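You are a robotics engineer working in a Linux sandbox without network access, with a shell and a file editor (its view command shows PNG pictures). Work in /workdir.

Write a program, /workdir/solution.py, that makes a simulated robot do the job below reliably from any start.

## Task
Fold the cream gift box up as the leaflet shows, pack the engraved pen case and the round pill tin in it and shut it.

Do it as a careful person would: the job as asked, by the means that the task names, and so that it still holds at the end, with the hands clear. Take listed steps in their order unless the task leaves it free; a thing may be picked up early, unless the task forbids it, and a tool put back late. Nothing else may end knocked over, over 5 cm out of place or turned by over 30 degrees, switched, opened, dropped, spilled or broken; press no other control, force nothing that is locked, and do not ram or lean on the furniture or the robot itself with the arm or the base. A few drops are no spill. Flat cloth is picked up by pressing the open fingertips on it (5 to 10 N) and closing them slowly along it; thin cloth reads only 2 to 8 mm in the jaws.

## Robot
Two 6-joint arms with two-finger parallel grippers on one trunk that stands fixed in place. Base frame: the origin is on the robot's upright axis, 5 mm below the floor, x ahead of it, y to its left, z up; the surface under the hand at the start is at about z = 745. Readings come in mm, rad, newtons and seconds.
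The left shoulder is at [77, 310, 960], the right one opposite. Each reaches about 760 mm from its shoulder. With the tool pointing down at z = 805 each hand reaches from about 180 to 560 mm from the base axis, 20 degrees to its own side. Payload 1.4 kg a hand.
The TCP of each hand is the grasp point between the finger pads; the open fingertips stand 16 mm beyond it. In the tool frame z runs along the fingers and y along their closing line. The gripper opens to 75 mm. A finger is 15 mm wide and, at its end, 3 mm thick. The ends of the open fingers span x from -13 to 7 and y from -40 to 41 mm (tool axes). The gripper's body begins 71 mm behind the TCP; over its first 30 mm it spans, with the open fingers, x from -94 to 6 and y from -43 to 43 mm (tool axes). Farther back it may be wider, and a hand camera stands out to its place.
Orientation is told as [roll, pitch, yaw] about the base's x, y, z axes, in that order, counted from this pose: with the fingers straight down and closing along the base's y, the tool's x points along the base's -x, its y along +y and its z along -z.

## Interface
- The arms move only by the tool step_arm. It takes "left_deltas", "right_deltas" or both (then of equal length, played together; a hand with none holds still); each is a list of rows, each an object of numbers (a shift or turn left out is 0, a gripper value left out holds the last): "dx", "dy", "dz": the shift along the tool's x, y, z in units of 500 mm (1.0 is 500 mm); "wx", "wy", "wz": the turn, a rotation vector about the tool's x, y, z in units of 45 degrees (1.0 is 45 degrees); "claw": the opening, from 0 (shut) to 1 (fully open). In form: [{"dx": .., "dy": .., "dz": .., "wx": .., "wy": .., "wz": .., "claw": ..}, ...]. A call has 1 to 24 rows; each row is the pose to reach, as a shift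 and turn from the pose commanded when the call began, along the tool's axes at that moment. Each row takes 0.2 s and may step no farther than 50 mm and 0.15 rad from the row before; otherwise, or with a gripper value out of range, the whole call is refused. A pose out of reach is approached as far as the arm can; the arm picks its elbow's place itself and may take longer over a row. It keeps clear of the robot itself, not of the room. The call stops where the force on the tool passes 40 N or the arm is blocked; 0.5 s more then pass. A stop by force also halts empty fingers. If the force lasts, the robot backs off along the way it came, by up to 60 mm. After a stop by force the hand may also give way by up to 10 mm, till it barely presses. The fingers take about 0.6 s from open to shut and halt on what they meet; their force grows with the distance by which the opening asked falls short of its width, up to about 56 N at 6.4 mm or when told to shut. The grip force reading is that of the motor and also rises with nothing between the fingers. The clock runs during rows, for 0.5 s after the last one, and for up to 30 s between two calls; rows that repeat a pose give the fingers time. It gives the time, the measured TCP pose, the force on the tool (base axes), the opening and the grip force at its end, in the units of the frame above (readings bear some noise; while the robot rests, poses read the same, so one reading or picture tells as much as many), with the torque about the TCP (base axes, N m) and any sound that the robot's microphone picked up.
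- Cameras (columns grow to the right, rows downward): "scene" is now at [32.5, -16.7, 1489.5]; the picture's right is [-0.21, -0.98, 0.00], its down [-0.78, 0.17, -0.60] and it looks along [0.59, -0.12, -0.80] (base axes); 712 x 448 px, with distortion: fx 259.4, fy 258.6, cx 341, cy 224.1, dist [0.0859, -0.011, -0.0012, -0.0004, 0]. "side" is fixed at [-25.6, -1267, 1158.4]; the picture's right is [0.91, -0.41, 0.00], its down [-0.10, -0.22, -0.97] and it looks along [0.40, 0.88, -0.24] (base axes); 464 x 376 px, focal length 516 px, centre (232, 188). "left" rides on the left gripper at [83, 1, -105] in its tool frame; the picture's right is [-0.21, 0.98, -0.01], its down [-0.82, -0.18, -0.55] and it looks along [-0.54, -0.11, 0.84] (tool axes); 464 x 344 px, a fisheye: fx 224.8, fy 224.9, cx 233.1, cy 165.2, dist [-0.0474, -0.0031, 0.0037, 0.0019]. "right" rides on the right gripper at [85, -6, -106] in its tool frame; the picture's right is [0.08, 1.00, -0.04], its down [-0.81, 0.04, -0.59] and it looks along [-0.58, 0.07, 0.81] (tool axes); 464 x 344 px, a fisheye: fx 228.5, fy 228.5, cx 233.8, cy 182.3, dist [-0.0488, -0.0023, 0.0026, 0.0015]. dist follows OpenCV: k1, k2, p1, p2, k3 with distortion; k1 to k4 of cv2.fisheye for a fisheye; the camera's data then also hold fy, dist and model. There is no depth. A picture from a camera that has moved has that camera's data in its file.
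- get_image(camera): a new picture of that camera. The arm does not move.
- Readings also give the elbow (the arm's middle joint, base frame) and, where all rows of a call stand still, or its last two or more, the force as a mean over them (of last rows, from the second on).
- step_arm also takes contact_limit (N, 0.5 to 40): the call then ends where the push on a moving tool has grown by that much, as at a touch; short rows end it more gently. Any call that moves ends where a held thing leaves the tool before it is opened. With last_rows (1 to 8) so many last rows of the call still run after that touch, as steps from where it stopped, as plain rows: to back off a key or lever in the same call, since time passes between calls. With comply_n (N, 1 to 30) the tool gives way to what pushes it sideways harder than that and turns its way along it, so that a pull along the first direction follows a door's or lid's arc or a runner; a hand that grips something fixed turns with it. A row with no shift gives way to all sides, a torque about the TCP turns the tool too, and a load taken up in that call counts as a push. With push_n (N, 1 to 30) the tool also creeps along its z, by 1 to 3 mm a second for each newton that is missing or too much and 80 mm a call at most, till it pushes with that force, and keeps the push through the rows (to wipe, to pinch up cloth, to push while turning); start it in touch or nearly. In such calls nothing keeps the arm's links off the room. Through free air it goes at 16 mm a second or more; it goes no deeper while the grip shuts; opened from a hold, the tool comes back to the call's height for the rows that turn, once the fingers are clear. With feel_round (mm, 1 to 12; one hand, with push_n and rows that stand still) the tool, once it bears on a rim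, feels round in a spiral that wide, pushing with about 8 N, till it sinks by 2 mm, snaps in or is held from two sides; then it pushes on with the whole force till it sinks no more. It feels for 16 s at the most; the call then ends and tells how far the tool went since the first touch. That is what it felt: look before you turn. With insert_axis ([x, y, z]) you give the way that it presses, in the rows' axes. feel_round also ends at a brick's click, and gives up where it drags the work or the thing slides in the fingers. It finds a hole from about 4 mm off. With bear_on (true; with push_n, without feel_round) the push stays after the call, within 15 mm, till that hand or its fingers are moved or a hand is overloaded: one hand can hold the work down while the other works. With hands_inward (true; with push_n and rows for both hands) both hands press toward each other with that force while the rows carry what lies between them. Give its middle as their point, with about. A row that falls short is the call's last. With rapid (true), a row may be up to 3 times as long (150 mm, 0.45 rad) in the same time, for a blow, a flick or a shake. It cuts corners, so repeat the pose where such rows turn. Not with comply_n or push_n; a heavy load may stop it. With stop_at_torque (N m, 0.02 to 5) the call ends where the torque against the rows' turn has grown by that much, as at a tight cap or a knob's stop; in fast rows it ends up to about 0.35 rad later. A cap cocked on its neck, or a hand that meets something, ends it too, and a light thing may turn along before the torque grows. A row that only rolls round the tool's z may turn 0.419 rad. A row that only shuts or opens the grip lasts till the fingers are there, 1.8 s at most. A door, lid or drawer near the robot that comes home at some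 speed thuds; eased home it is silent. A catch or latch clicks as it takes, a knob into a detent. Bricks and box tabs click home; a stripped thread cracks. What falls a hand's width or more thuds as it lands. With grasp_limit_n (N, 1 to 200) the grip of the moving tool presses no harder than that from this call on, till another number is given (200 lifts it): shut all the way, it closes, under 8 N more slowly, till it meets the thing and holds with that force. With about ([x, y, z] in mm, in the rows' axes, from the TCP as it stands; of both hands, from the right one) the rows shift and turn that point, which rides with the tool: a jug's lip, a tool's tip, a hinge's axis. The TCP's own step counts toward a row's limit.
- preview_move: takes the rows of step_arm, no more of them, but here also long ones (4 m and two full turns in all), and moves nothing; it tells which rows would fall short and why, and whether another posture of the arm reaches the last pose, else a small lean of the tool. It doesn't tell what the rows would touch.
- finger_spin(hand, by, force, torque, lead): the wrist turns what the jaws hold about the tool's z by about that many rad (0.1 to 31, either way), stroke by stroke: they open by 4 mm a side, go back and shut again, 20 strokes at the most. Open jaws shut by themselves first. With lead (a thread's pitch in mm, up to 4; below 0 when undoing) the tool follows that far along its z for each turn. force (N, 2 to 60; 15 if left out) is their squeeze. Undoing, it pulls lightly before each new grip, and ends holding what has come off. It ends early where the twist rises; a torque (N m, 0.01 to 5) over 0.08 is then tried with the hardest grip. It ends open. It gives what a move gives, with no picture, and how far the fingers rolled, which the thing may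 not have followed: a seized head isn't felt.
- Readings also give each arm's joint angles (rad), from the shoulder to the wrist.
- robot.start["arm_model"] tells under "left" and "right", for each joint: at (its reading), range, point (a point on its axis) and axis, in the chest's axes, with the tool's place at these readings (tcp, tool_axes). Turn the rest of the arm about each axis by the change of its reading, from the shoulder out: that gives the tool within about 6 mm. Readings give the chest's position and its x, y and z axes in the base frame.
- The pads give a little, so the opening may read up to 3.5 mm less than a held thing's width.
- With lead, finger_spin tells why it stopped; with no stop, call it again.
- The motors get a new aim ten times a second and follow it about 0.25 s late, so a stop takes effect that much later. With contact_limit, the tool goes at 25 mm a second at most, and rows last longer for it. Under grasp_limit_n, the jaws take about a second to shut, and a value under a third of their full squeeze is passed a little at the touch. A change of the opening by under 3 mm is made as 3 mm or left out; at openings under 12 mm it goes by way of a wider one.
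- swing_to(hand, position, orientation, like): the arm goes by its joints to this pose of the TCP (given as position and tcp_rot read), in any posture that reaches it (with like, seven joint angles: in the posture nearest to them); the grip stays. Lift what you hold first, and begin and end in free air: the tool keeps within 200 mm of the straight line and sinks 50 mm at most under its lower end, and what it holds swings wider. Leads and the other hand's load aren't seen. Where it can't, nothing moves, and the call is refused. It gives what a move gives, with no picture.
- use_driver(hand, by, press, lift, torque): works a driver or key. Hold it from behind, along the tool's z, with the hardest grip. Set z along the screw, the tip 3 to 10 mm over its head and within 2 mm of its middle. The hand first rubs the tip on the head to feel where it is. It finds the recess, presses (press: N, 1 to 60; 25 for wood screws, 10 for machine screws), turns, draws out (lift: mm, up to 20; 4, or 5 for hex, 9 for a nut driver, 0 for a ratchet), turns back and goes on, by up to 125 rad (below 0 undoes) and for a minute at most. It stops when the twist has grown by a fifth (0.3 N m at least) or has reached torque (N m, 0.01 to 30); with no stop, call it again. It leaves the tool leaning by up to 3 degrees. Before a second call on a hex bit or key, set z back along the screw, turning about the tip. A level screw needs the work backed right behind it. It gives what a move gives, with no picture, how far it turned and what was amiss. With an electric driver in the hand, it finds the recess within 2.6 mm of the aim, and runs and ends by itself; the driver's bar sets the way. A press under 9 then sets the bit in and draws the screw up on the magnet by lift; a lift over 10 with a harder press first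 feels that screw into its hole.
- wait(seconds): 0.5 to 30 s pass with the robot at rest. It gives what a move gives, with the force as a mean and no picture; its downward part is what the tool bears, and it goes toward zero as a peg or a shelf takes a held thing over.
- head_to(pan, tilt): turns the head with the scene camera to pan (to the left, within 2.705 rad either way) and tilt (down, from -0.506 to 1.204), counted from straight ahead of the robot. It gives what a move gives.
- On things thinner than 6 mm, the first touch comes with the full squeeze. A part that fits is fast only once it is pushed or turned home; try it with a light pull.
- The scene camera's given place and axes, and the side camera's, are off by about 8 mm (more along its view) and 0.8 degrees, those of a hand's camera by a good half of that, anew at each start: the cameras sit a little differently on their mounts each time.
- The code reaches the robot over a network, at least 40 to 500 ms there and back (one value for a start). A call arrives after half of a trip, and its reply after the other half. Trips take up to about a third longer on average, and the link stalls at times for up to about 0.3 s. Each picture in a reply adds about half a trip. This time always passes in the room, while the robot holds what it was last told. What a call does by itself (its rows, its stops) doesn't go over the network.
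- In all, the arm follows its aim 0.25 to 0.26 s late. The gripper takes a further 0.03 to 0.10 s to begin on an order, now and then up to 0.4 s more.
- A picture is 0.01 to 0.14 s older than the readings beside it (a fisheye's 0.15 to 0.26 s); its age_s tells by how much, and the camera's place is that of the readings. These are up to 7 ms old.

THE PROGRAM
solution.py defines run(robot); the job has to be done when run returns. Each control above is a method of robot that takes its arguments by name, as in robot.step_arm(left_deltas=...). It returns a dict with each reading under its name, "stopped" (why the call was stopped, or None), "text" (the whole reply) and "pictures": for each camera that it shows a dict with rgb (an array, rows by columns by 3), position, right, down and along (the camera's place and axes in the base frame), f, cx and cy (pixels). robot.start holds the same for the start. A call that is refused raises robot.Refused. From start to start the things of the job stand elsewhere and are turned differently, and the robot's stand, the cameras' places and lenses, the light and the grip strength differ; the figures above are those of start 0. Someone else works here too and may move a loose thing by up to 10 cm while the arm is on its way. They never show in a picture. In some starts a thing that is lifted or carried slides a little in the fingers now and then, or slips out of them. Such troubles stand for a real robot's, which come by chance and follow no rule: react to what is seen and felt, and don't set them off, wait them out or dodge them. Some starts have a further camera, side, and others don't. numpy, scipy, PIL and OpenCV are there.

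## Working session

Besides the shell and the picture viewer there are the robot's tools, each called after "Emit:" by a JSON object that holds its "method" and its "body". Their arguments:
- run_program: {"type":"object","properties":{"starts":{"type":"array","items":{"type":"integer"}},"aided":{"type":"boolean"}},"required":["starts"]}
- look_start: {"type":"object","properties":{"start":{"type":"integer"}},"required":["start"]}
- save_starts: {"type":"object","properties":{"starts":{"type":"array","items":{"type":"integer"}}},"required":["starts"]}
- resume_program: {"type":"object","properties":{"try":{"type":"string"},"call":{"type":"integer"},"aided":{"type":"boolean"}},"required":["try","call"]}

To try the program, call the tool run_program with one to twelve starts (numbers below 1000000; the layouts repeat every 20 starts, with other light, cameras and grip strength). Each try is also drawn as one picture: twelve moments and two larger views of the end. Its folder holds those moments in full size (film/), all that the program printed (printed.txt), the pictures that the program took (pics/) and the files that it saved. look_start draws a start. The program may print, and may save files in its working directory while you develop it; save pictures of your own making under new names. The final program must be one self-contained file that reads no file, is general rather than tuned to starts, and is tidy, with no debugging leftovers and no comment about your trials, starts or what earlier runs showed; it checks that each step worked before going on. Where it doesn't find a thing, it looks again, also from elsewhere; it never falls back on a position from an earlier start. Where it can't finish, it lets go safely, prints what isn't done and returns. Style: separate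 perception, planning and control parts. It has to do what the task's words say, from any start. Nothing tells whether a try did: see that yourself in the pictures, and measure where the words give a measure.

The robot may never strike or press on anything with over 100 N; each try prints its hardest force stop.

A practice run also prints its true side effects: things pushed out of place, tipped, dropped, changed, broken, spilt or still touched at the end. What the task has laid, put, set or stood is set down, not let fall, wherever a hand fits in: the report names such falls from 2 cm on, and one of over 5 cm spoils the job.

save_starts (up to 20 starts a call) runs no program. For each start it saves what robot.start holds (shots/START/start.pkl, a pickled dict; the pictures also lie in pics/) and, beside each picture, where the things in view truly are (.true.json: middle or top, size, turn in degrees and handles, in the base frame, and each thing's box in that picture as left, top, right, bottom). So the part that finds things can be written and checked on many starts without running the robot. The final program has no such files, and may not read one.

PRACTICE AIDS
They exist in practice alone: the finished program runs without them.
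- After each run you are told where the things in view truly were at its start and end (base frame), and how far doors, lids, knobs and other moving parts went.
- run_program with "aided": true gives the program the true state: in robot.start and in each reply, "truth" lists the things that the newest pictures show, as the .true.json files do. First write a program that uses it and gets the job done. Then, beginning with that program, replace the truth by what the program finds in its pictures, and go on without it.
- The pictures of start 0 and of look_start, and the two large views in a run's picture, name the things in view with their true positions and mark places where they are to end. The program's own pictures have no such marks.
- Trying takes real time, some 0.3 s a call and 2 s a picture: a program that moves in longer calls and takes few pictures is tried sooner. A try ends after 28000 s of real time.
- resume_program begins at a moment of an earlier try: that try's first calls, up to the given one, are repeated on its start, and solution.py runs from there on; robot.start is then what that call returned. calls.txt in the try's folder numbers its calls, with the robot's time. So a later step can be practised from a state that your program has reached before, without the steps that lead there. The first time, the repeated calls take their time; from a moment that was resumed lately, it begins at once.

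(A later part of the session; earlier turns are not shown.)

```bash
cd /workdir; ls -R runs/003_start0 | head -60; cat runs/003_start0/calls.txt; grep -v -E "^(left_|chest|head)" runs/003_start0/printed.txt | cut -c1-600 | head -60
```

```text
runs/003_start0:
calls.txt
film
film.png
pics
printed.txt
solution.py

runs/003_start0/film:
00_0s.png
01_0s.png
02_5s.png
03_5s.png
04_5s.png
05_11s.png
06_11s.png
07_12s.png
08_12s.png
09_12s.png
10_12s.png
11_12s.png

runs/003_start0/pics:
000_left.json
000_left.png
000_right.json
000_right.png
000_scene.json
000_scene.png
000_side.json
000_side.png
002_right.json
002_right.png
004_right.json
004_right.png
007_right.json
007_right.png
013_scene.json
013_scene.png
1 1.7 s swing_to
2 2.1 s get_image
3 3.8 s step_arm
4 4.2 s get_image
5 5.5 s swing_to
6 5.8 s get_image
7 6.4 s preview_move
8 7.8 s head_to
9 9.7 s wait
10 11.3 s swing_to
11 11.7 s get_image
/workdir/runs/003_start0 ['.link', 'solution.py', 'printed.txt', 'pics']
['Refused', 'start']
[{"name": "cream gift box", "centre": [425.0, 37.0, 747.0], "size": [204.0, 190.0, 3.0], "yaw": 162.0, "tilt": 0, "foot_top_z": [745.0, 748.0]}, {"name": "engraved pen case", "centre": [437.0, -503.0, 755.0], "size": [140.0, 34.0, 20.0], "yaw": -163.0, "tilt": 0, "foot_top_z": [745.0, 765.0]}, {"name": "cream gift box inside", "top": [424.0, 35.0, 748.0], "size": [178.0, 153.0], "yaw": 162.0}, {"name": "round pill tin", "centre": [598.0, 295.0, 755.0], "size": [55.0, 55.0, 19.0], "yaw": -169.0, "tilt": 0, "foot_top_z": [745.0, 765.0]}, {"name": "cream gift box lid flap", "centre": [317.0, -300
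time: 1.7
right_position: [520.0, -85.9, 907.3]
right_tcp_rot: [0.012, -0.611, 0.004]
right_ft_force: [-0.6, 0.4, 0.7]
right_torque: [0.06, 0.1, 0.02]
right_finger_gap: 75.0
right_grip_force: 0.1
right_joint angles: [0.485, 0.588, 0.0, 1.415, 0.579, 1.829, 0.403]
right_elbow: [207.0, -222.0, 1180.1]
dict_keys(['stopped', 'text', 'time', 'left_position', 'left_tcp_rot', 'left_ft_force', 'left_torque', 'left_finger_gap', 'left_grip_force', 'left_joint angles', 'left_elbow', 'right_position', 'right_tcp_rot', 'right_ft_force', 'right_torque', 'right_finger_gap', 'right_grip_force', 'right_joint angles', 'right_elbow', 'chest position', 'chest axes', 'head pan, tilt', 'truth', 'pictures'])
taken
dict_keys(['stopped', 'text', 'taken', 'truth', 'pictures'])
time: 3.8
right_position: [481.3, -89.6, 959.0]
right_tcp_rot: [0.002, -0.595, 0.007]
right_ft_force: [6.1, 2.5, 0.4]
right_torque: [0.03, 0.0, 0.08]
right_finger_gap: 75.0
right_grip_force: 0.0
right_joint angles: [0.522, 0.433, 0.0, 1.435, 0.74, 1.85, 0.438]
right_elbow: [173.0, -235.0, 1200.0]
right joints allow a turn about the tool's z of: [1.571, -2.618]
dict_keys(['stopped', 'text', 'time', 'left_position', 'left_tcp_rot', 'left_ft_force', 'left_torque', 'left_finger_gap', 'left_grip_force', 'left_joint angles', 'left_elbow', 'right_position', 'right_tcp_rot', 'right_ft_force', 'right_torque', 'right_finger_gap', 'right_grip_force', 'right_joint angles', 'right_elbow', "right joints allow a turn about the tool's z of", 'chest position', 'chest axes', 'head pan, tilt', 'truth', 'pictures']) dict_keys([])
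['cream gift box', 'engraved pen case', 'cream gift box inside', 'round pill tin', 'cream gift box left back ear', 'cream gift box back wall', 'cream gift box left side', 'cream gift box left lid wing', 'cream gift box lid', 'cream gift box right back ear', 'cream gift box left front ear', 'cream gift box right side', 'cream gift box leaflet', 'cream gift box front wall', 'cream gift box right lid wing', 'cream gift box lid flap']
right hand would fall short: row 2 (row 2: the arm is stretched; short by 314.0 mm and 0.0 rad; no clear posture reaches the last pose from here)
dict_keys(['stopped', 'text', 'right hand would fall short', 'truth', 'pictures'])
time: 7.8
right_position: [555.2, -87.7, 1002.0]
right_tcp_rot: [0.016, -0.893, -0.007]
right_ft_force: [-3.7, -1.1, -1.7]
right_torque: [0.07, 0.04, 0.02]
right_finger_gap: 75.0
right_grip_force: 0.0
right_joint angles: [0.49, 0.468, 0.0, 1.365, 0.473, 1.939, 0.326]
right_elbow: [182.0, -234.0, 1196.0]
time: 9.7
right_position: [555.2, -87.7, 1002.0]
right_tcp_rot: [0.016, -0.893, -0.007]
right_ft_force: [-3.8, -1.2, -1.7]
right_mean force: [-3.8, -1.78, -1.07]
right_torque: [0.02, 0.04, 0.01]
right_finger_gap: 75.0
right_grip_force: 0.1
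right_joint angles: [0.49, 0.468, 0.0, 1.365, 0.473, 1.939, 0.326]
right_elbow: [182.0, -234.0, 1196.0]
['cream gift box', 'engraved pen case', 'cream gift box inside', 'round pill tin', 'cream gift box lid flap', 'cream gift box left lid wing', 'cream gift box lid', 'cream gift box right lid wing', 'cream gift box right front ear', 'cream gift box inner wall', 'cream gift box back wall', 'cream gift box left back ear', 'cream gift box wall top', 'cream gift box front wall']
```

View /workdir/runs/003_start0/film.png

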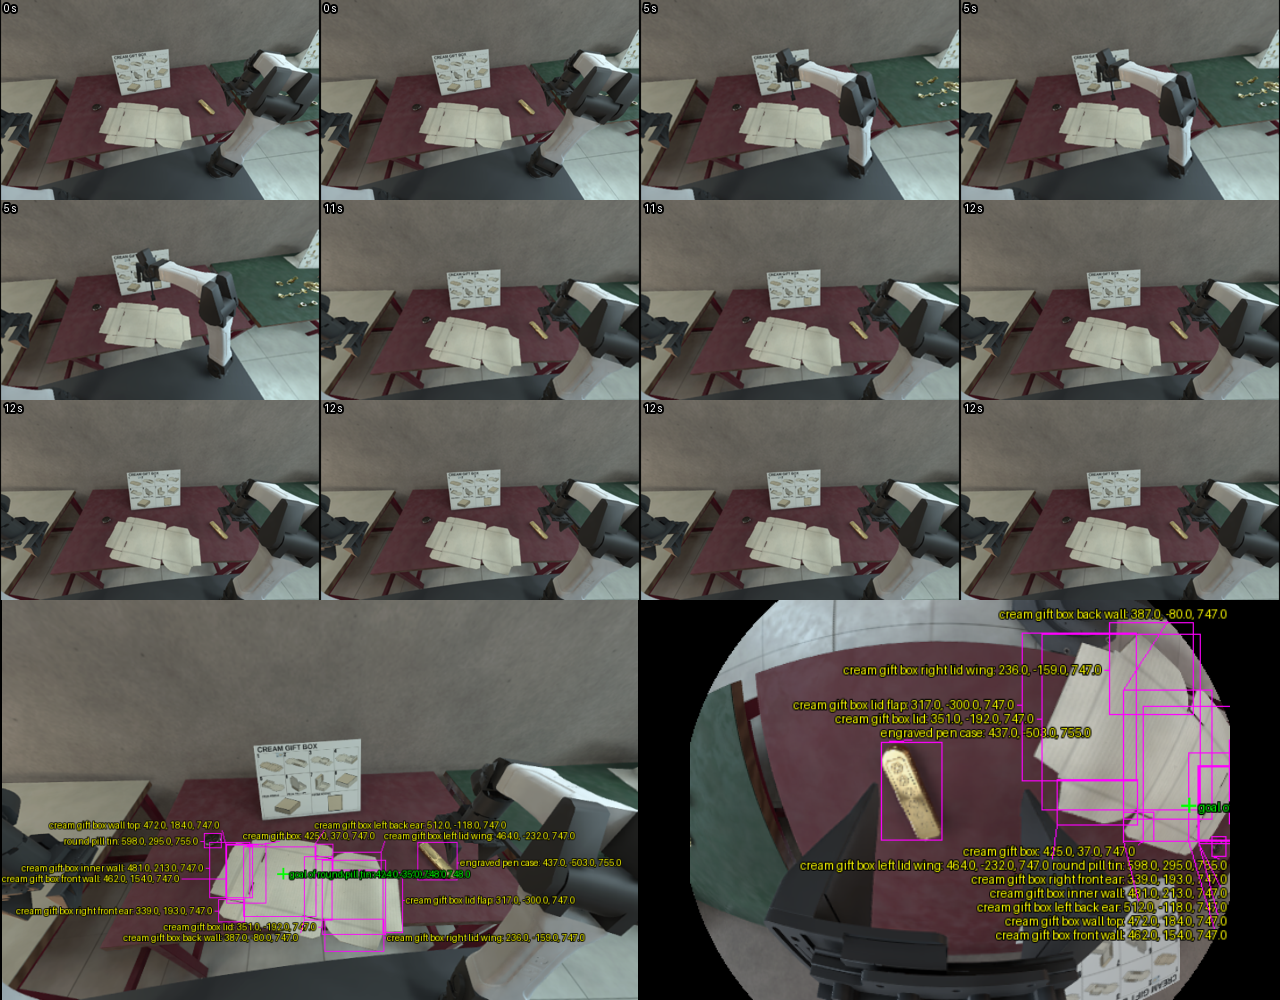

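```bash
cd /workdir; python3 - <<'E'
import cv2,numpy as np
ims=[cv2.resize(cv2.imread(f'runs/003_start0/pics/{n}_right.png')[::-1,::-1],None,fx=2,fy=2,interpolation=cv2.INTER_CUBIC) for n in ('004','007')]
cv2.imwrite('/tmp/a.png',np.hstack(ims))
E
```

```text
(no output)
```

View /tmp/a.png

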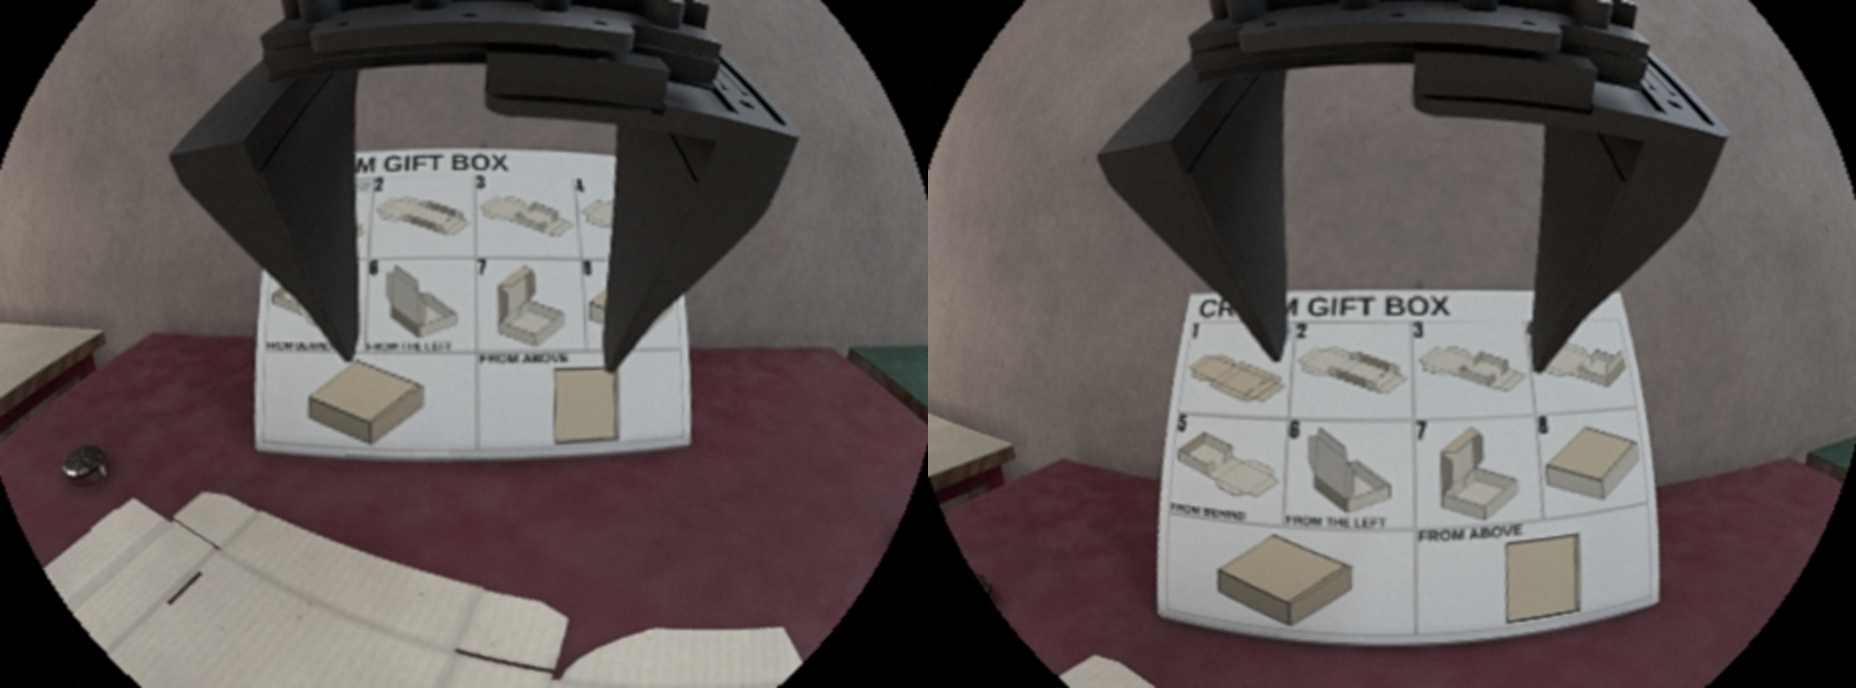

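```bash
cd /workdir; cat > dev/geo0.py <<'E'
import json,numpy as np
np.set_printoptions(precision=1,suppress=True,linewidth=200)
rows=[]
for s in range(20):
    T={}
    for c in ['scene','left','right','side']:
        for t in json.load(open(f'shots/{s}/pics/000_{c}.true.json'))['things']: T[t['name'].replace('cream gift box','').strip()]=t
    b=T[''];c=np.array(b['centre'])
    a=np.array(T['inner wall']['handles'][0])-np.array(T['lid flap']['handles'][0]) if 'inner wall' in T and 'lid flap' in T else None
    if a is None: continue
    v=a/np.linalg.norm(a);u=np.array([v[1],-v[0],0]);R=np.array([u,v])
    f=lambda p:R@(np.array(p)-c)
    if s in(2,7):
        print(s,b['size'],T['inside']['size'])
        for k,t in T.items():
            if 'pivot' in t: print('  ',k,'c',f(t['centre']),'piv',f(t['pivot']),'h',[f(h) for h in t.get('handles',[])],t['shut_open'])
    g=lambda n,k='pivot',i=1: (f(T[n][k] if k!='handles' else T[n][k][0])[i] if n in T else np.nan)
    print(s,b['size'][:2],np.array([g('front wall'),g('wall top')-g('front wall'),g('inner wall')-g('wall top'),2*(g('inner wall','centre')-g('inner wall')),g('back wall'),g('lid')+b['size'][1]/2,g('lid flap')-g('lid'),2*(g('lid flap','centre')-g('lid flap')),g('left lid wing',i=0),2*(g('left lid wing','centre',0)-g('left lid wing',i=0)),g('left side',i=0),g('right side',i=0)]))
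E
python3 dev/geo0.py
```

```text
0 [204.0, 190.0] [  95.5   54.7    7.3   54.4    nan  -55.2 -180.6  -46.2   98.1   42.3    nan    nan]
2 [196.0, 163.0, 3.0] [169.0, 126.0]
   wall top c [ -0.7 131.8] piv [ -0.3 128.7] h [] [90.0, 0.0]
   front wall c [ -0.  105.1] piv [ 0.3 81.6] h [] [90.0, 0.0]
   inner wall c [ -0.4 158.3] piv [ -0.1 134.7] h [array([ -0.3, 173.6])] [90.0, 0.0]
   left front ear c [121. 108.] piv [122.1  78.2] h [array([112.5, 131.2])] [90.0, 0.0]
   right front ear c [-122.   107.5] piv [-121.9   77.9] h [array([-118.2,  131.2])] [90.0, 0.0]
   left side c [121.4  -0.2] piv [98.1  0.4] h [] [90.0, 0.0]
   right side c [-121.4    0.2] piv [-98.1  -0.4] h [] [90.0, 0.0]
   back wall c [   0.  -105.1] piv [ -0.3 -81.6] h [] [90.0, 0.0]
   left back ear c [ 121.6 -104.4] piv [121.9 -77.9] h [array([ 112.5, -124. ])] [90.0, 0.0]
   right back ear c [-121.4 -104.9] piv [-122.1  -78.2] h [array([-118.1, -123.9])] [90.0, 0.0]
   lid flap c [   0.1 -300.1] piv [  -0.2 -281.6] h [array([  -0.3, -312.2])] [90.0, 0.0]
   lid c [   0.  -205.1] piv [  -0.7 -128.5] h [] [90.0, 0.0]
2 [196.0, 163.0] [  81.6   47.1    6.1   47.1  -81.6  -47.  -153.2  -36.9    nan    nan   98.1  -98.1]
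5 [191.0, 176.0] [  88.    52.     6.    52.   -88.   -52.1 -165.   -44.    91.2   39.8    nan  -96. ]
7 [179.0, 163.0, 3.0] [153.0, 126.0]
   right front ear c [-116.4  105.8] piv [-117.    78.3] h [array([-111.7,  126.8])] [90.0, 0.0]
   front wall c [  0.7 108.5] piv [ 0.1 81. ] h [] [90.0, 0.0]
   right side c [-116.4   -0.6] piv [-89.1  -0.2] h [] [90.0, 0.0]
   wall top c [  0.8 138.9] piv [  0.5 134.8] h [] [90.0, 0.0]
   inner wall c [  0.1 168.2] piv [  0.4 141.9] h [array([  0.1, 187.4])] [90.0, 0.0]
   right back ear c [-116.3 -107.9] piv [-117.9  -78.8] h [array([-111.6, -130.5])] [90.0, 0.0]
   left front ear c [117.7 105.1] piv [118.1  77.9] h [array([106.2, 126.6])] [90.0, 0.0]
   back wall c [   0.5 -109.3] piv [  0.1 -82. ] h [] [90.0, 0.0]
   left side c [117.5  -0.2] piv [90.3 -0.6] h [] [90.0, 0.0]
   lid flap c [  -0.3 -311. ] piv [   0.1 -288.7] h [array([   0.1, -326.2])] [90.0, 0.0]
   left back ear c [ 116.7 -107.7] piv [118.2 -79.2] h [array([ 105.2, -130.9])] [90.0, 0.0]
   right lid wing c [-106.9 -215.8] piv [ -85.  -213.3] h [array([-123.4, -226.6])] [90.0, 0.0]
7 [179.0, 163.0] [ 81.   53.8   7.1  52.6 -82.    nan   nan -44.7   nan   nan  90.3 -89.1]
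8 [207.0, 180.0] [  90.8   48.4    6.3   48.1  -90.1  -48.2 -169.5  -39.8    nan    nan    nan -103.4]
9 [178.0, 172.0] [ 86.5  53.    6.1  53.  -86.5   nan   nan -45.1  84.3  42.3  88.6 -89.6]
10 [185.0, 190.0] [  94.7   50.     7.1   49.     nan  -49.7 -180.4  -40.8   88.1   38.4    nan    nan]
13 [180.0, 165.0] [  82.9   53.8    6.7   52.5  -81.6  -53.2 -154.7  -44.3   85.6   42.5    nan  -90.1]
15 [207.0, 191.0] [   nan    nan    6.1   50.     nan  -51.2 -181.2  -41.2   99.4   39.4    nan    nan]
17 [206.0, 168.0] [  83.3   53.7    6.7   52.   -84.2  -53.  -158.   -45.7   98.5   41.4  103.     nan]
18 [201.0, 161.0] [  80.6   53.     7.1   53.   -80.4  -52.9 -151.8  -42.8   96.8   41.9  100.8  -99.8]
19 [194.0, 167.0] [  83.9   52.6    6.1   52.6  -83.   -52.1 -156.7  -42.4    nan    nan   97.   -98.2]
```

```bash
cd /workdir; python3 - <<'E'
import pickle,numpy as np
np.set_printoptions(precision=2,suppress=True,linewidth=200)
from scipy.spatial.transform import Rotation as Rot
for s in (0,1,5):
  st=pickle.load(open(f'shots/{s}/start.pkl','rb'))
  for h in ('left','right'):
    m=st['arm_model'][h]; idx=[0,1,3,4,5,6]
    P=np.array(m['point'])[idx];A=np.array(m['axis'])[idx];q0=np.array(m['at'])[idx]
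    q=np.array([0,0,np.pi/2,0,np.pi/2,0])
    R=np.eye(3);t=np.zeros(3);out=[];ax=[]
    for i in range(6):
        out.append(R@P[i]+t);ax.append(R@A[i])
        Ri=Rot.from_rotvec(A[i]/np.linalg.norm(A[i])*(q[i]-q0[i])).as_matrix()
        t=t+R@(P[i]-Ri@P[i]);R=R@Ri
    print(s,h,np.array(out).ravel(),'|',R@m['tcp']+t)
    if s==0: print(np.array(ax).ravel(), (R@np.array(m['tool_axes']).T).T.ravel())
E
MUJOCO_GL=egl python3 -c "
import mujoco
m=mujoco.MjModel.from_xml_string('<mujoco><worldbody><geom size=\"1\"/></worldbody></mujoco>');r=mujoco.Renderer(m);print('egl ok')" 2>&1 | tail -1
MUJOCO_GL=osmesa python3 -c "
import mujoco
m=mujoco.MjModel.from_xml_string('<mujoco><worldbody><geom size=\"1\"/></worldbody></mujoco>');r=mujoco.Renderer(m);print('osmesa ok')" 2>&1 | tail -1
```

```text
0 left [ 60.   300.   -40.9   80.   299.99  -0.    79.94 299.96 264.   325.01 299.95 324.02 399.02 299.99 363.53 434.32 299.93 324.01] | [565.28 299.95 279.94]
[ 0.  0. -1.  0.  1.  0.  0.  1. -0.  0.  1. -0. -0. -0.  1. -1.  0. -0.] [ 0.  0. -1.  0.  1.  0.  1. -0.  0.]
0 right [  60.   -300.    -40.9    79.96 -300.01    0.     80.02 -299.98  263.99  325.03 -300.    324.08  399.09 -300.01  363.47  434.35 -300.05  324.04] | [ 565.33 -300.05  280.1 ]
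[ 0.  0.  1.  0.  1.  0.  0.  1.  0.  0.  1.  0.  0. -0. -1.  1. -0.  0.] [ 0.  0. -1.  0.  1.  0.  1. -0.  0.]
1 left [ 60.   300.   -40.9   80.02 300.     0.    80.03 299.94 264.01 325.04 299.95 323.95 398.97 299.96 363.4  434.35 300.03 323.91] | [565.34 299.96 279.91]
1 right [  60.   -300.    -40.9    79.95 -299.98    0.     79.96 -299.96  264.01  324.97 -299.94  324.03  399.02 -299.96  363.55  434.27 -299.95  324.09] | [ 565.28 -299.95  280.12]
5 left [ 60.   300.   -40.9   79.99 299.97   0.    80.01 300.02 264.   324.97 299.94 324.04 399.03 299.96 363.61 434.27 299.95 324.07] | [565.27 299.94 280.16]
5 right [  60.   -300.    -40.9    80.01 -299.92    0.     80.   -299.96  264.03  324.99 -299.95  323.95  398.99 -300.    363.41  434.21 -299.99  324.02] | [ 565.3  -300.02  279.99]
AttributeError: 'NoneType' object has no attribute 'eglQueryString'
AttributeError: 'NoneType' object has no attribute 'glGetError'
```

```bash
cd /workdir; cat > dev/kin.py <<'E'
import numpy as np
from scipy.spatial.transform import Rotation as Rot

HANDS = ("left", "right")
EX, EY, EZ = np.eye(3)
TOOL_DOWN = np.diag([-1.0, 1.0, -1.0])
TOOL_AT_ZERO = np.array([[0, 0, 1], [0, 1, 0], [-1, 0, 0]], float)
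JOINT_RANGE = np.array([[-2.583, 3.019], [-1.536, 2.059], [0.035, 3.054],
                        [-1.536, 1.536], [0.035, 3.107], [-2.059, 2.059]])


def unit(v):
    v = np.asarray(v, float)
    return v / max(np.linalg.norm(v), 1e-12)


def turn(axis, angle):
    x, y, z = unit(axis)
    k = np.array([[0, -z, y], [z, 0, -x], [-y, x, 0]])
    return np.eye(3) + np.sin(angle) * k + (1 - np.cos(angle)) * k @ k


def rotvec(rot):
    return Rot.from_matrix(rot).as_rotvec()


def from_rotvec(v):
    return turn(v, np.linalg.norm(v))


def from_rpy(rpy):
    return Rot.from_euler("xyz", rpy).as_matrix() @ TOOL_DOWN


def to_rpy(rot):
    return Rot.from_matrix(rot @ TOOL_DOWN).as_euler("xyz")


def forward(hand, q):
    s = 1.0 if hand == "right" else -1.0
    rot = turn(EZ, s * q[0])
    pos = np.array([60.0, -300.0 * s, 960.0]) + rot @ [20, 0, 0]
    rot = rot @ turn(EY, q[1])
    pos = pos + rot @ [0, 0, 264]
    rot = rot @ turn(EY, q[2] - np.pi / 2)
    pos = pos + rot @ [245, 0, 60]
    rot = rot @ turn(EY, q[3])
    pos = pos + rot @ [74, 0, 0]
    rot = rot @ turn(EZ, -s * (q[4] - np.pi / 2)) @ turn(EX, s * q[5]) @ TOOL_AT_ZERO
    return pos + rot @ [44, 0, 166.3], rot


def inverse(hand, pos, rot):
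    """Joint angles for a tool pose, and by how many mm the arm could stretch farther."""
    s = 1.0 if hand == "right" else -1.0
    wrist = pos - rot @ [44, 0, 166.3] - [60.0, -300.0 * s, 960.0]
    pan = np.arctan2(wrist[1], wrist[0])
    m = turn(EZ, -pan) @ rot @ TOOL_AT_ZERO.T
    pitch = np.arctan2(-m[2, 0], m[0, 0])
    yaw = np.arcsin(np.clip(m[1, 0], -1, 1))
    roll = np.arctan2(-m[1, 2], m[1, 1])
    out = np.hypot(wrist[0], wrist[1]) - 20 - 74 * np.cos(pitch)
    up = wrist[2] + 74 * np.sin(pitch)
    span, upper, fore = np.hypot(out, up), 264.0, np.hypot(245, 60)
    lean = np.arccos(np.clip((span ** 2 + upper ** 2 - fore ** 2) / (2 * span * upper), -1, 1))
    bend = np.arccos(np.clip((span ** 2 - upper ** 2 - fore ** 2) / (2 * upper * fore), -1, 1))
    q2 = np.arctan2(out, up) - lean
    q3 = bend + np.arctan2(60, 245)
    q = np.array([s * pan, q2, q3, pitch - q2 - q3 + np.pi / 2, np.pi / 2 - s * yaw, s * roll])
    return q, upper + fore - span
E
cat > dev/lab.py <<'E'
import pickle, time
np.set_printoptions(precision=1, suppress=True, linewidth=200)
SHORT = {'lid flap':'flap','right front ear':'RFe','left front ear':'LFe','right back ear':'RBe','left back ear':'LBe','left lid wing':'Lw','right lid wing':'Rw','lid':'lid','inner wall':'inner','wall top':'top','front wall':'front','back wall':'back','left side':'L','right side':'R'}
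class Rec:
    def __init__(s, robot):
        s.r = robot; s.start = robot.start; s.Refused = robot.Refused; s.n = 0; s.T = {}; s.f = open('log.pkl', 'wb'); s.state = lambda: None
        s.note('start', {}, robot.start)
    def note(s, name, kw, r):
        for t in r.get('truth') or []:
            k = t['name'].replace('cream gift box', '').strip(); s.T[SHORT.get(k, k)] = dict(t, n=s.n)
        pickle.dump((s.n, name, kw, r, s.state()), s.f); s.f.flush()
    def __getattr__(s, name):
        def f(**kw):
            r = getattr(s.r, name)(**kw); s.n += 1; s.note(name, kw, r); return r
        return f
    def brief(s):
        b = s.T.get('')
        if not b: return ''
        return f"#{s.n} box {b['centre']} {b['yaw']} t{b['tilt']} " + ' '.join(f"{k}={t['now']:.0f}{'' if t['n']==s.n else '?'}" for k, t in sorted(s.T.items()) if 'now' in t and abs(t['now']) > 0.5)
E
cat > dev/ctl0.py <<'E'
class Arms:
    def __init__(s, robot):
        s.robot = robot; s.read(robot.start)
        s.cmd = {h: s.pose[h] for h in HANDS}; s.claw = {h: s.last[h + '_finger_gap'] / 75 for h in HANDS}
        robot.state = lambda: (dict(s.cmd), dict(s.claw))
    def read(s, r):
        s.last = r
        s.pose = {h: (np.array(r[h + '_position']), from_rpy(r[h + '_tcp_rot'])) for h in HANDS}
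        s.q = {h: np.delete(r[h + '_joint angles'], 2) for h in HANDS}
        s.force = {h: np.array(r.get(h + '_mean force', r[h + '_ft_force'])) for h in HANDS}
    def swing(s, h, p, R):
        s.cmd[h] = (np.array(p, float), R)
        s.read(s.robot.swing_to(hand=h, position=list(map(float, p)), orientation=list(map(float, to_rpy(R)))))
    def go(s, step=25, hold=0, claw={}, opts={}, **ways):
        """ways: hand -> list of (p,R), played together"""
        ways = {h: w if isinstance(w, list) else [w] for h, w in ways.items()}
        nseg = max([len(w) for w in ways.values()] + [1])
        for h in claw:
            s.claw[h] = claw[h]; ways.setdefault(h, [s.cmd[h]] * nseg)
        rows = {h: [] for h in ways}; cur = {h: s.cmd[h] for h in ways}
        for i in range(nseg):
            n = int(np.ceil(max(max(np.linalg.norm(ways[h][i][0] - cur[h][0]) / step, np.linalg.norm(rotvec(cur[h][1].T @ ways[h][i][1])) / 0.13, 1) for h in ways)))
            for h in ways:
                p, R = ways[h][i]; w = rotvec(cur[h][1].T @ R)
                rows[h] += [(cur[h][0] + (p - cur[h][0]) * k / n, cur[h][1] @ from_rotvec(w * k / n)) for k in range(1, n + 1)]
                cur[h] = (np.array(p, float), R)
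        for h in ways: rows[h] += [rows[h][-1]] * hold
        n = len(next(iter(rows.values())))
        for a in range(0, n, 24):
            kw = {}
            for h in ways:
                p0, R0 = s.cmd[h]; out = []
                for p, R in rows[h][a:a + 24]:
                    d = R0.T @ (p - p0) / 500; w = rotvec(R0.T @ R) / (np.pi / 4)
                    out.append(dict(zip(('dx', 'dy', 'dz', 'wx', 'wy', 'wz', 'claw'), map(float, [*d, *w, s.claw[h]]))))
                kw[h + '_deltas'] = out; s.cmd[h] = rows[h][a:a + 24][-1]
            r = s.robot.step_arm(**kw, **opts); s.read(r)
            if r['stopped']:
                print('STOPPED', r['stopped'])
                for h in ways: s.cmd[h] = s.pose[h]
                return r
        return r
def aim(z, y):
    z = unit(z); y = unit(y - z * (y @ z)); return np.column_stack([np.cross(y, z), y, z])
E
cat > dev/e1.py <<'E'
def run(robot):
    robot = Rec(robot); A = Arms(robot); d = np.radians
    def show(h):
        qc, _ = inverse(h, *A.cmd[h])
        print(h, 'err', A.pose[h][0] - A.cmd[h][0], 'dq', (A.q[h] - qc) * 1000, 'F', A.force[h], 'fk', forward(h, A.q[h])[0] - A.pose[h][0])
    A.swing('right', [360, -40, 900], TOOL_DOWN); show('right')
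    A.go(claw={'right': 0}, hold=4)
    Rl = aim([0, -np.sin(d(50)), -np.cos(d(50))], EX)
    A.swing('left', [380, 70, 960], Rl); show('left')
    robot.get_image(camera='left'); robot.get_image(camera='right')
    A.go(right=(np.array([380, -40, 900]), turn(EZ, d(90)) @ TOOL_DOWN), left=(np.array([380, 130, 960]), Rl)); show('right')
    robot.get_image(camera='left')
    A.go(right=(np.array([380, 0, 900]), turn(EZ, d(-80)) @ TOOL_DOWN)); show('right')
    robot.get_image(camera='left')
    A.go(claw={'right': 1}, hold=4)
    robot.get_image(camera='left')
    A.go(right=(np.array([380, -250, 900]), TOOL_DOWN), left=(np.array([380, 250, 900]), TOOL_DOWN))
    rng = np.random.default_rng(0)
    for i in range(40):
        w = {}
        for h, sg in (('left', 1), ('right', -1)):
            if i % 4 == 0:
                w[h] = (np.array([380, sg * 200, 850]) + rng.uniform(-1, 1, 3) * [80, 60, 30], from_rotvec(rng.uniform(-1, 1, 3) * [.3, .2, .6]) @ turn(EX, -sg * 0.3) @ TOOL_DOWN)
            else:
                w[h] = (A.cmd[h][0] + rng.uniform(-1, 1, 3) * [20, 20, 10] * (1 if i % 4 == 1 else .3), A.cmd[h][1])
        A.go(step=25 if i % 4 == 0 else 4, **w)
        if i % 4 == 0: robot.get_image(camera='left'); robot.get_image(camera='right')
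        show('left')
E
cat dev/kin.py dev/lab.py dev/ctl0.py dev/e1.py > solution.py
```

```text
(no output)
```

Emit:
{"method": "run_program", "body": {"starts": [0], "aided": true}}

```text
start 0: the program ran to its end; ended at 102 s after 72 calls; force stops 0; side effects: none; picture: runs/004_start0/film.png
truly, at the start (base frame, mm): cream gift box middle [425.0, 37.0, 747.0], turned 162.0 degrees; engraved pen case middle [437.0, -503.0, 755.0], turned -163.0 degrees; cream gift box inside top [424.0, 35.0, 748.0], turned 162.0 degrees; round pill tin middle [598.0, 295.0, 755.0], turned -169.0 degrees; cream gift box lid flap middle [317.0, -300.0, 747.0], turned to 0.0 degrees (shut 90.0, open 0.0); cream gift box right front ear middle [339.0, 193.0, 747.0], turned to -0.0 degrees (shut 90.0, open 0.0); cream gift box left lid wing middle [464.0, -232.0, 747.0], turned to 0.0 degrees (shut 90.0, open 0.0); cream gift box lid middle [351.0, -192.0, 747.0], turned to 0.0 degrees (shut 90.0, open 0.0); cream gift box inner wall middle [481.0, 213.0, 747.0], turned to -0.0 degrees (shut 90.0, open 0.0); cream gift box wall top middle [472.0, 184.0, 747.0], turned to -0.0 degrees (shut 90.0, open 0.0); cream gift box right lid wing middle [236.0, -159.0, 747.0], turned to 0.0 degrees (shut 90.0, open 0.0); cream gift box front wall middle [462.0, 154.0, 747.0], turned to -0.0 degrees (shut 90.0, open 0.0)
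truly, at the end (base frame, mm): cream gift box middle [425.0, 37.0, 747.0], turned 162.0 degrees; engraved pen case middle [437.0, -503.0, 755.0], turned -163.0 degrees; cream gift box inside top [424.0, 35.0, 748.0], turned 162.0 degrees; round pill tin middle [598.0, 295.0, 755.0], turned -169.0 degrees; cream gift box inner wall middle [481.0, 213.0, 747.0], turned to -0.0 degrees (shut 90.0, open 0.0); cream gift box wall top middle [472.0, 184.0, 747.0], turned to -0.0 degrees (shut 90.0, open 0.0); cream gift box front wall middle [462.0, 154.0, 747.0], turned to -0.0 degrees (shut 90.0, open 0.0); cream gift box right front ear middle [339.0, 193.0, 747.0], turned to -0.0 degrees (shut 90.0, open 0.0); cream gift box left lid wing middle [464.0, -232.0, 747.0], turned to 0.0 degrees (shut 90.0, open 0.0); cream gift box lid middle [351.0, -192.0, 747.0], turned to 0.0 degrees (shut 90.0, open 0.0); cream gift box left back ear middle [512.0, -118.0, 747.0], turned to 0.0 degrees (shut 90.0, open 0.0); cream gift box back wall middle [387.0, -80.0, 747.0], turned to -0.0 degrees (shut 90.0, open 0.0); cream gift box lid flap middle [317.0, -300.0, 747.0], turned to 0.0 degrees (shut 90.0, open 0.0); cream gift box left front ear middle [586.0, 114.0, 747.0], turned to -0.0 degrees (shut 90.0, open 0.0); cream gift box right side middle [301.0, 77.0, 747.0], turned to 0.0 degrees (shut 90.0, open 0.0); cream gift box right lid wing middle [236.0, -159.0, 747.0], turned to 0.0 degrees (shut 90.0, open 0.0)
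truly, parts that move: cream gift box lid flap turns from 90 (shut) to 0 (open) degrees: 0 at the start, 0 to 0 on the way, 0 at the end; cream gift box right front ear turns from 90 (shut) to 0 (open) degrees: -0 at the start, -0 to -0 on the way, -0 at the end; cream gift box left lid wing turns from 90 (shut) to 0 (open) degrees: 0 at the start, 0 to 0 on the way, 0 at the end; cream gift box lid turns from 90 (shut) to 0 (open) degrees: 0 at the start, 0 to 0 on the way, 0 at the end; cream gift box inner wall turns from 90 (shut) to 0 (open) degrees: -0 at the start, -0 to -0 on the way, -0 at the end; cream gift box wall top turns from 90 (shut) to 0 (open) degrees: -0 at the start, -0 to -0 on the way, -0 at the end; cream gift box right lid wing turns from 90 (shut) to 0 (open) degrees: 0 at the start, 0 to 0 on the way, 0 at the end; cream gift box front wall turns from 90 (shut) to 0 (open) degrees: -0 at the start, -0 to -0 on the way, -0 at the end
0.  -0.2]
left err [ 1.3  2.3 -1.4] dq [ -2.8  12.3 -11.    9.1  12.   12.2] F [ 5.1 -0.4  0.1] fk [-0.2 -0.1 -0. ]
left err [-3.3  1.   1.5] dq [  4.7 -14.3  11.1   0.7  12.9  13.2] F [-5.9 -0.2 -0.6] fk [ 0.5 -0.4  0.2]
left err [-2.8  1.2  1.1] dq [  3.7 -17.9  17.4  -6.7  12.9  12.1] F [-3.2  0.  -1.5] fk [ 0.1 -0.3  0.3]
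left err [-0.4  0.2  2.8] dq [  5.4 -12.1   1.8   0.8  13.7  11.2] F [-0.4 -0.4  0.2] fk [ 0.4 -0.2  0.2]
left err [-1.1  0.7 -1.2] dq [-5.1  5.7 -0.2  3.4 -7.3 -4.4] F [ 2.  0. -1.] fk [-0.2  0.   0.1]
left err [ 2.4 -1.8 -1.1] dq [ 5.6  8.  -4.3 -8.8  4.8 10.8] F [ 3.6 -2.5 -0.7] fk [0.1 0.1 0.1]
left err [-1.7 -0.4 -0.6] dq [ 4.6 -9.1 12.2 -9.9  5.5  9.8] F [-1.9 -1.1 -0.4] fk [ 0.4 -0.   0.2]
left err [-1.3 -0.1 -0.1] dq [  4.5 -12.9  13.2  -9.7   8.6   9.5] F [-4.2 -1.  -0.4] fk [0.1 0.2 0.3]
left err [1.2 0.8 3. ] dq [ -3.3 -11.2   4.8  -6.8   2.9  10.6] F [-7.9  2.2 -0.5] fk [ 0.8  0.  -0.1]
left err [1.1 3.4 2.2] dq [ -5.7 -10.2   9.4  -4.5   7.2  -7.2] F [-9.2  4.7 -0.2] fk [-0.1  0.3 -0.5]
left err [1.2 1.8 2.8] dq [ -2.9 -11.    4.7  -3.2   6.5  -1.4] F [-7.3  1.1 -0.4] fk [0.3 0.2 0.3]
left err [ 0.3 -0.   3.6] dq [  2.1 -12.5   3.8  -2.4   6.1   1.7] F [-9.1  3.  -1. ] fk [ 0.6 -0.2  0.3]
left err [ 0.9 -0.2 -0.5] dq [ -3.6  14.2 -16.5  14.1  -9.2  -8.1] F [ 3.3  0.2 -0.2] fk [ 0.1 -0.3  0.2]
left err [ 0.3  0.4 -1.9] dq [ -7.   14.2  -8.9   5.2  -9.5 -12.8] F [ 2.3 -0.3 -0.9] fk [0.4 0.3 0.2]
left err [-2.1  2.1 -3.2] dq [ -9.3  10.    5.   -2.1 -12.3 -15. ] F [ 0.7  0.1 -0.9] fk [ 0.1  0.  -0.2]
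left err [ 0.3  0.2 -1.1] dq [ -5.5  13.2 -10.3  10.3 -10.9 -11.2] F [ 4.1  0.3 -0.7] fk [-0.4  0.1  0. ]
left err [-1.3  0.3  0.9] dq [  3.9 -12.8  11.1  -6.    9.2   4.9] F [-5.6 -1.  -1.9] fk [-0.2 -0.2 -0.4]
left err [-0.8 -0.6  0.5] dq [  6.1 -14.1  13.2 -12.4   8.    4.5] F [-6.2 -2.2  0. ] fk [ 0.2 -0.1 -0.1]
left err [-1.9 -1.3 -0.1] dq [  6.5 -12.5  14.8 -10.6   7.    9.3] F [-4.7 -2.2 -0.3] fk [ 0.3 -0.   0.1]
left err [ 0.  -0.4  0.1] dq [ 4.1 -5.9  6.3 -5.9  7.3  6.7] F [-3.1 -1.1  0.9] fk [-0.5  0.1 -0.2]
left err [-2.2  0.2  2.7] dq [ -3.3 -10.9   7.7   3.4  -9.1  -7.1] F [-0.6  0.7 -0.2] fk [ 0.1 -0.2  0.1]
left err [-0.6  0.7  1.5] dq [ -5.1 -14.4  16.7 -13.9  -7.1  -6.9] F [-3.5  0.4 -0.3] fk [0.1 0.3 0.2]
left err [-0.7  1.4  2.9] dq [ -5.9 -16.2  15.4  -9.7  -7.3  -7.9] F [-4.6  0.3  0.3] fk [-0.  -0.  -0.2]
left err [0.3 0.6 3.8] dq [ -3.4 -13.6   6.2  -2.6  -7.2  -7.4] F [-2.9  0.9  0.4] fk [-0.1 -0.2  0.1]
```

```bash
cd /workdir; cat > dev/mont.py <<'E'
import sys,cv2,numpy as np,glob
# mont.py run cols scale names...
run,cols,sc=sys.argv[1],int(sys.argv[2]),float(sys.argv[3])
d=sorted(glob.glob(f'/workdir/runs/{run}*'))[0]
fs=[]
for n in sys.argv[4:]:
    if ':' in n:
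        pat,a,b=n.split(':'); fs+=sorted(glob.glob(f'{d}/pics/*{pat}*.png'))[int(a) if a else None:int(b) if b else None]
    else: fs+=sorted(glob.glob(f'{d}/pics/{n}*.png'))
ims=[]
for f in fs:
    im=cv2.imread(f)
    if 'left' in f or 'right' in f: im=im[::-1,::-1]
    if 'scene' in f: im=cv2.resize(im[100:358,170:518],(464,344),interpolation=cv2.INTER_CUBIC)
    if 'side' in f: im=cv2.resize(im[100:300,60:330],(464,344),interpolation=cv2.INTER_CUBIC)
    im=cv2.resize(im,None,fx=sc,fy=sc,interpolation=cv2.INTER_CUBIC)
    cv2.putText(im,f.split('/')[-1][:-4],(3,14),0,0.5,(0,255,255),1);ims.append(im)
while len(ims)%cols: ims.append(ims[0]*0)
cv2.imwrite('/tmp/a.png',np.vstack([np.hstack(ims[i:i+cols]) for i in range(0,len(ims),cols)]))
E
ls runs/004_start0/pics/*.png | xargs -n1 basename | tr '\n' ' '; python3 dev/mont.py 004 2 2 left:1:5
```

```text
000_left.png 000_right.png 000_scene.png 000_side.png 005_left.png 006_right.png 008_left.png 011_left.png 013_left.png 017_left.png 018_right.png 024_left.png 026_right.png 032_left.png 033_right.png 039_left.png 040_right.png 047_left.png 048_right.png 054_left.png 055_right.png 061_left.png 063_right.png 069_left.png 070_right.png 076_left.png 077_right.png 084_left.png 085_right.png 
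```

View /tmp/a.png

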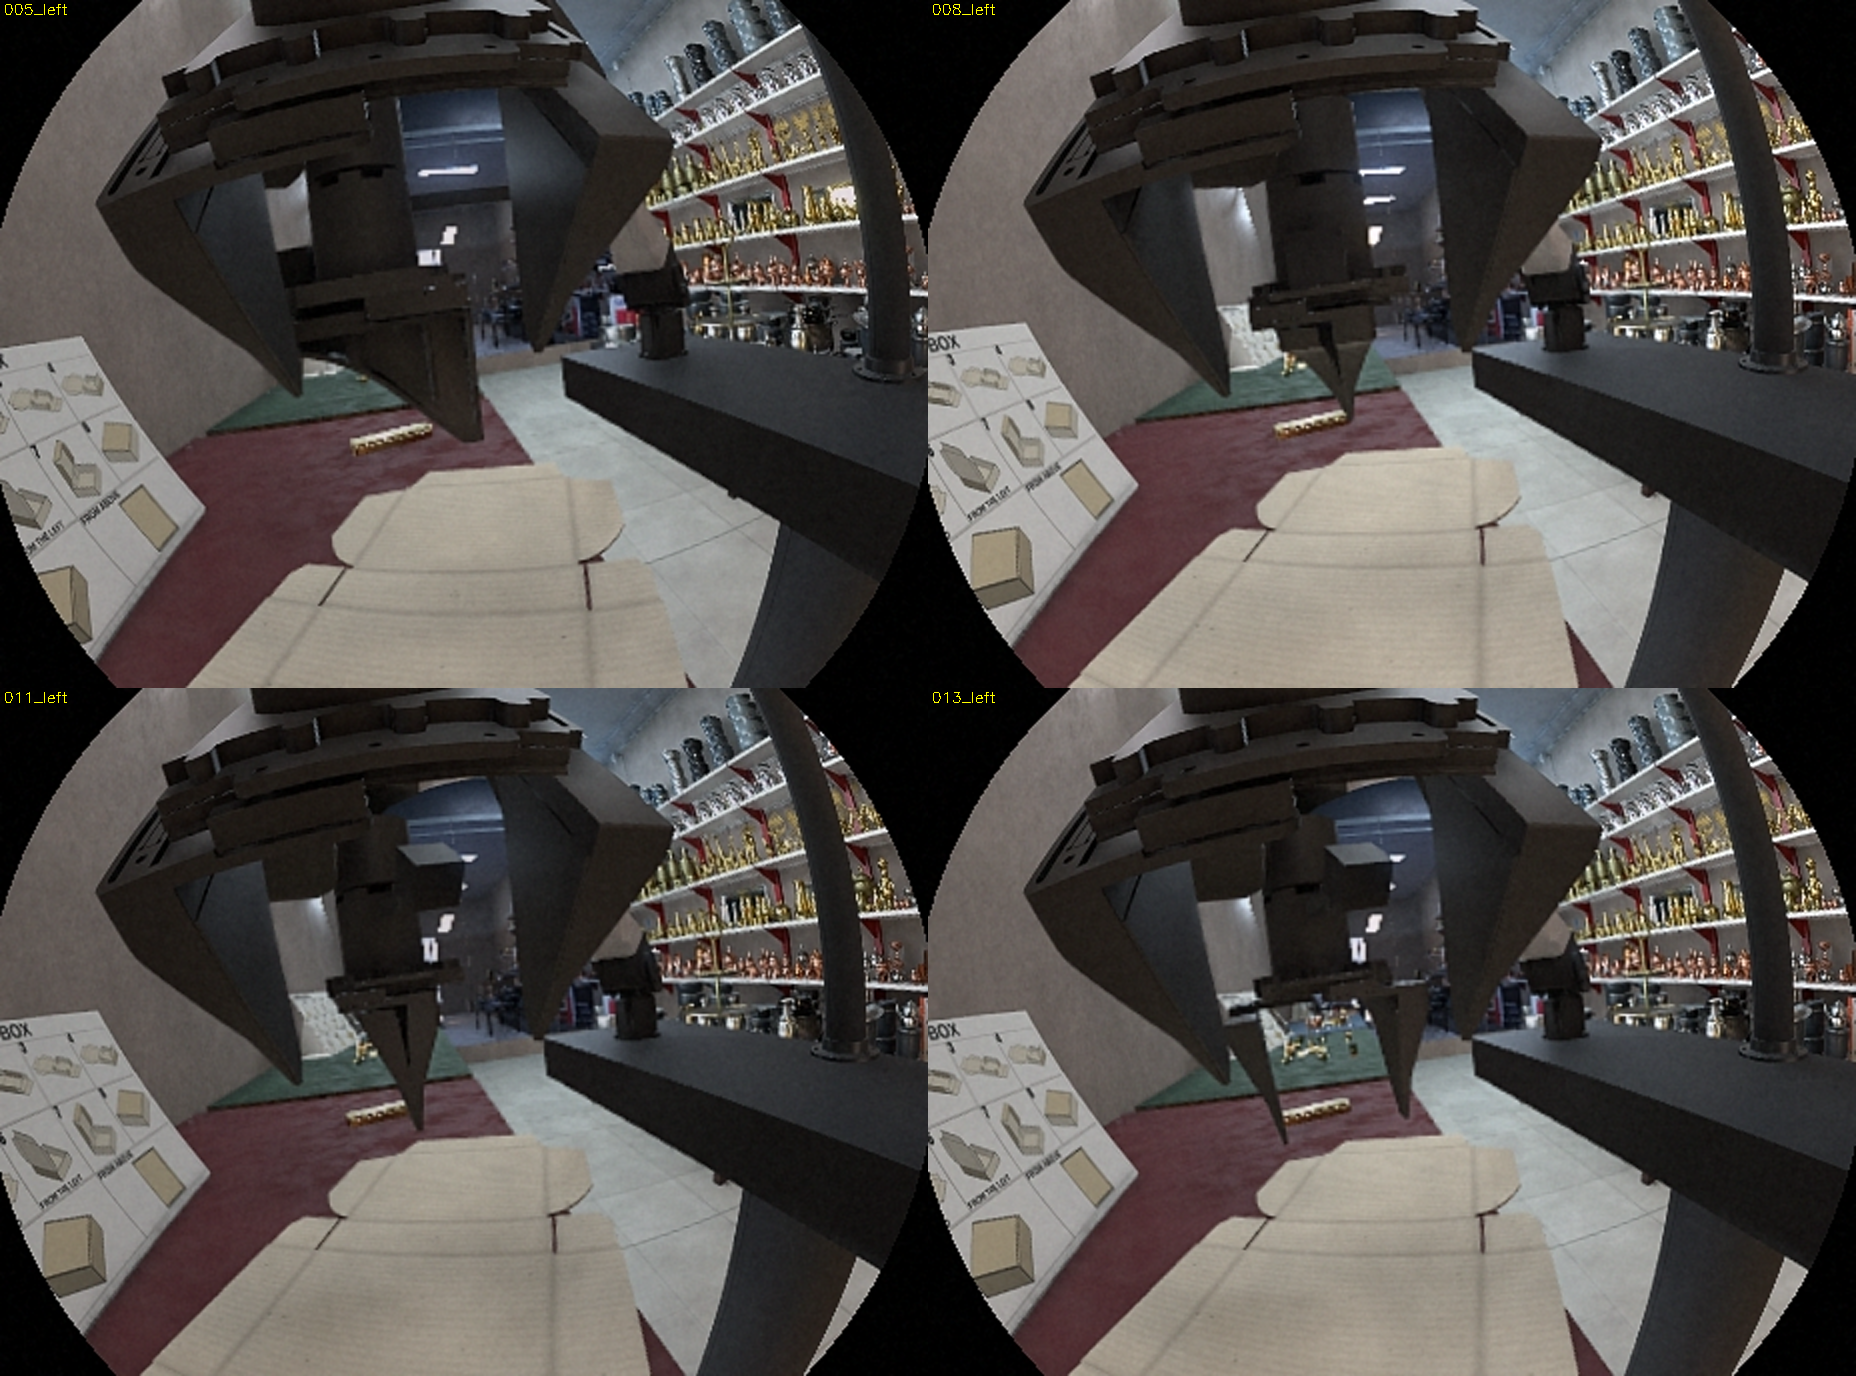

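```bash
cd /workdir; cat > dev/box0.py <<'E'
d = np.radians
class TB:
    def __init__(s, robot): s.robot = robot; s.update(True)
    def update(s, first=False):
        T = s.robot.T; b = T['']; s.W, s.D = b['size'][:2]
        s.o = np.array([*b['centre'][:2], b['foot_top_z'][0] if first else s.o[2]]); s.R = turn(EZ, d(b['yaw'] + 180))
        if first: s.H = np.linalg.norm(np.array(T['wall top']['pivot']) - T['front wall']['pivot'])
    def p(s, u, v, z=0): return s.o + s.R @ [u, v, z]
    def loc(s, p): return s.R.T @ (p - s.o)
def tip(p, R, off=(0, 0, 16)): return (p - R @ np.array(off, float), R)
E
cat > dev/e2.py <<'E'
def run(robot):
    robot = Rec(robot); A = Arms(robot); B = TB(robot); W, D, H = B.W, B.D, B.H
    def show(t=''):
        print(t, robot.brief(), *[f"| {h[0]} at {B.loc(A.pose[h][0] + A.pose[h][1][:,2]*16)} e {B.R.T@(A.pose[h][0] - A.cmd[h][0])} F {B.R.T@A.force[h]}" for h in HANDS])
    vh = -(D / 2 + H + D - 10); L = H - 9
    Rl = B.R @ aim([0, -np.sin(d(30)), -np.cos(d(30))], np.array([.7, .7, 0]))
    Rr = B.R @ aim([0, np.sin(d(30)), -np.cos(d(30))], EY)
    A.go(left=tip(B.p(0, vh + 70, 40), Rl), right=tip(B.p(0, vh - L - 20, 40), Rr), claw=dict(left=0, right=0))
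    robot.get_image(camera='right'); show()
    for z in (15, 8, 3, -2, -7):
        A.go(left=tip(B.p(0, vh + 70, z), Rl), right=tip(B.p(0, vh - L - 20, z), Rr), step=5, hold=2); show(z)
    A.go(left=tip(B.p(0, vh + 70, -15), Rl), step=5, hold=2); show('press')
    zt = B.loc(A.pose['right'][0] + A.pose['right'][1][:, 2] * 16)[2]
    for v in (-10, -5, 0, 5):
        A.go(right=tip(B.p(0, vh - L + v, zt - 2), Rr), step=3, hold=2); show(('in', v))
    robot.get_image(camera='right')
    def arc(a, r): return tip(B.p(0, vh - r * np.cos(d(a)), zt + r * np.sin(d(a))), Rr)
    for a in (8, 16, 25, 35, 45):
        A.go(right=arc(a, L - 5), step=3, hold=2); show(('arc', a))
    robot.get_image(camera='right')
    prev = 45
    for top in (45, 70, 90, 110, 130):
        A.go(right=[arc(a, L - 5) for a in np.linspace(prev, top, 8)], step=5, hold=2); show(('arc', top))
        prev = 5
        A.go(right=[arc(a, L - 5) for a in np.linspace(top, prev, 8)], step=8, hold=2); show('back')
    robot.wait(seconds=10); show('wait')
    robot.get_image(camera='right')
E
cat dev/kin.py dev/lab.py dev/ctl0.py dev/box0.py dev/e2.py > solution.py
```

```text
(no output)
```

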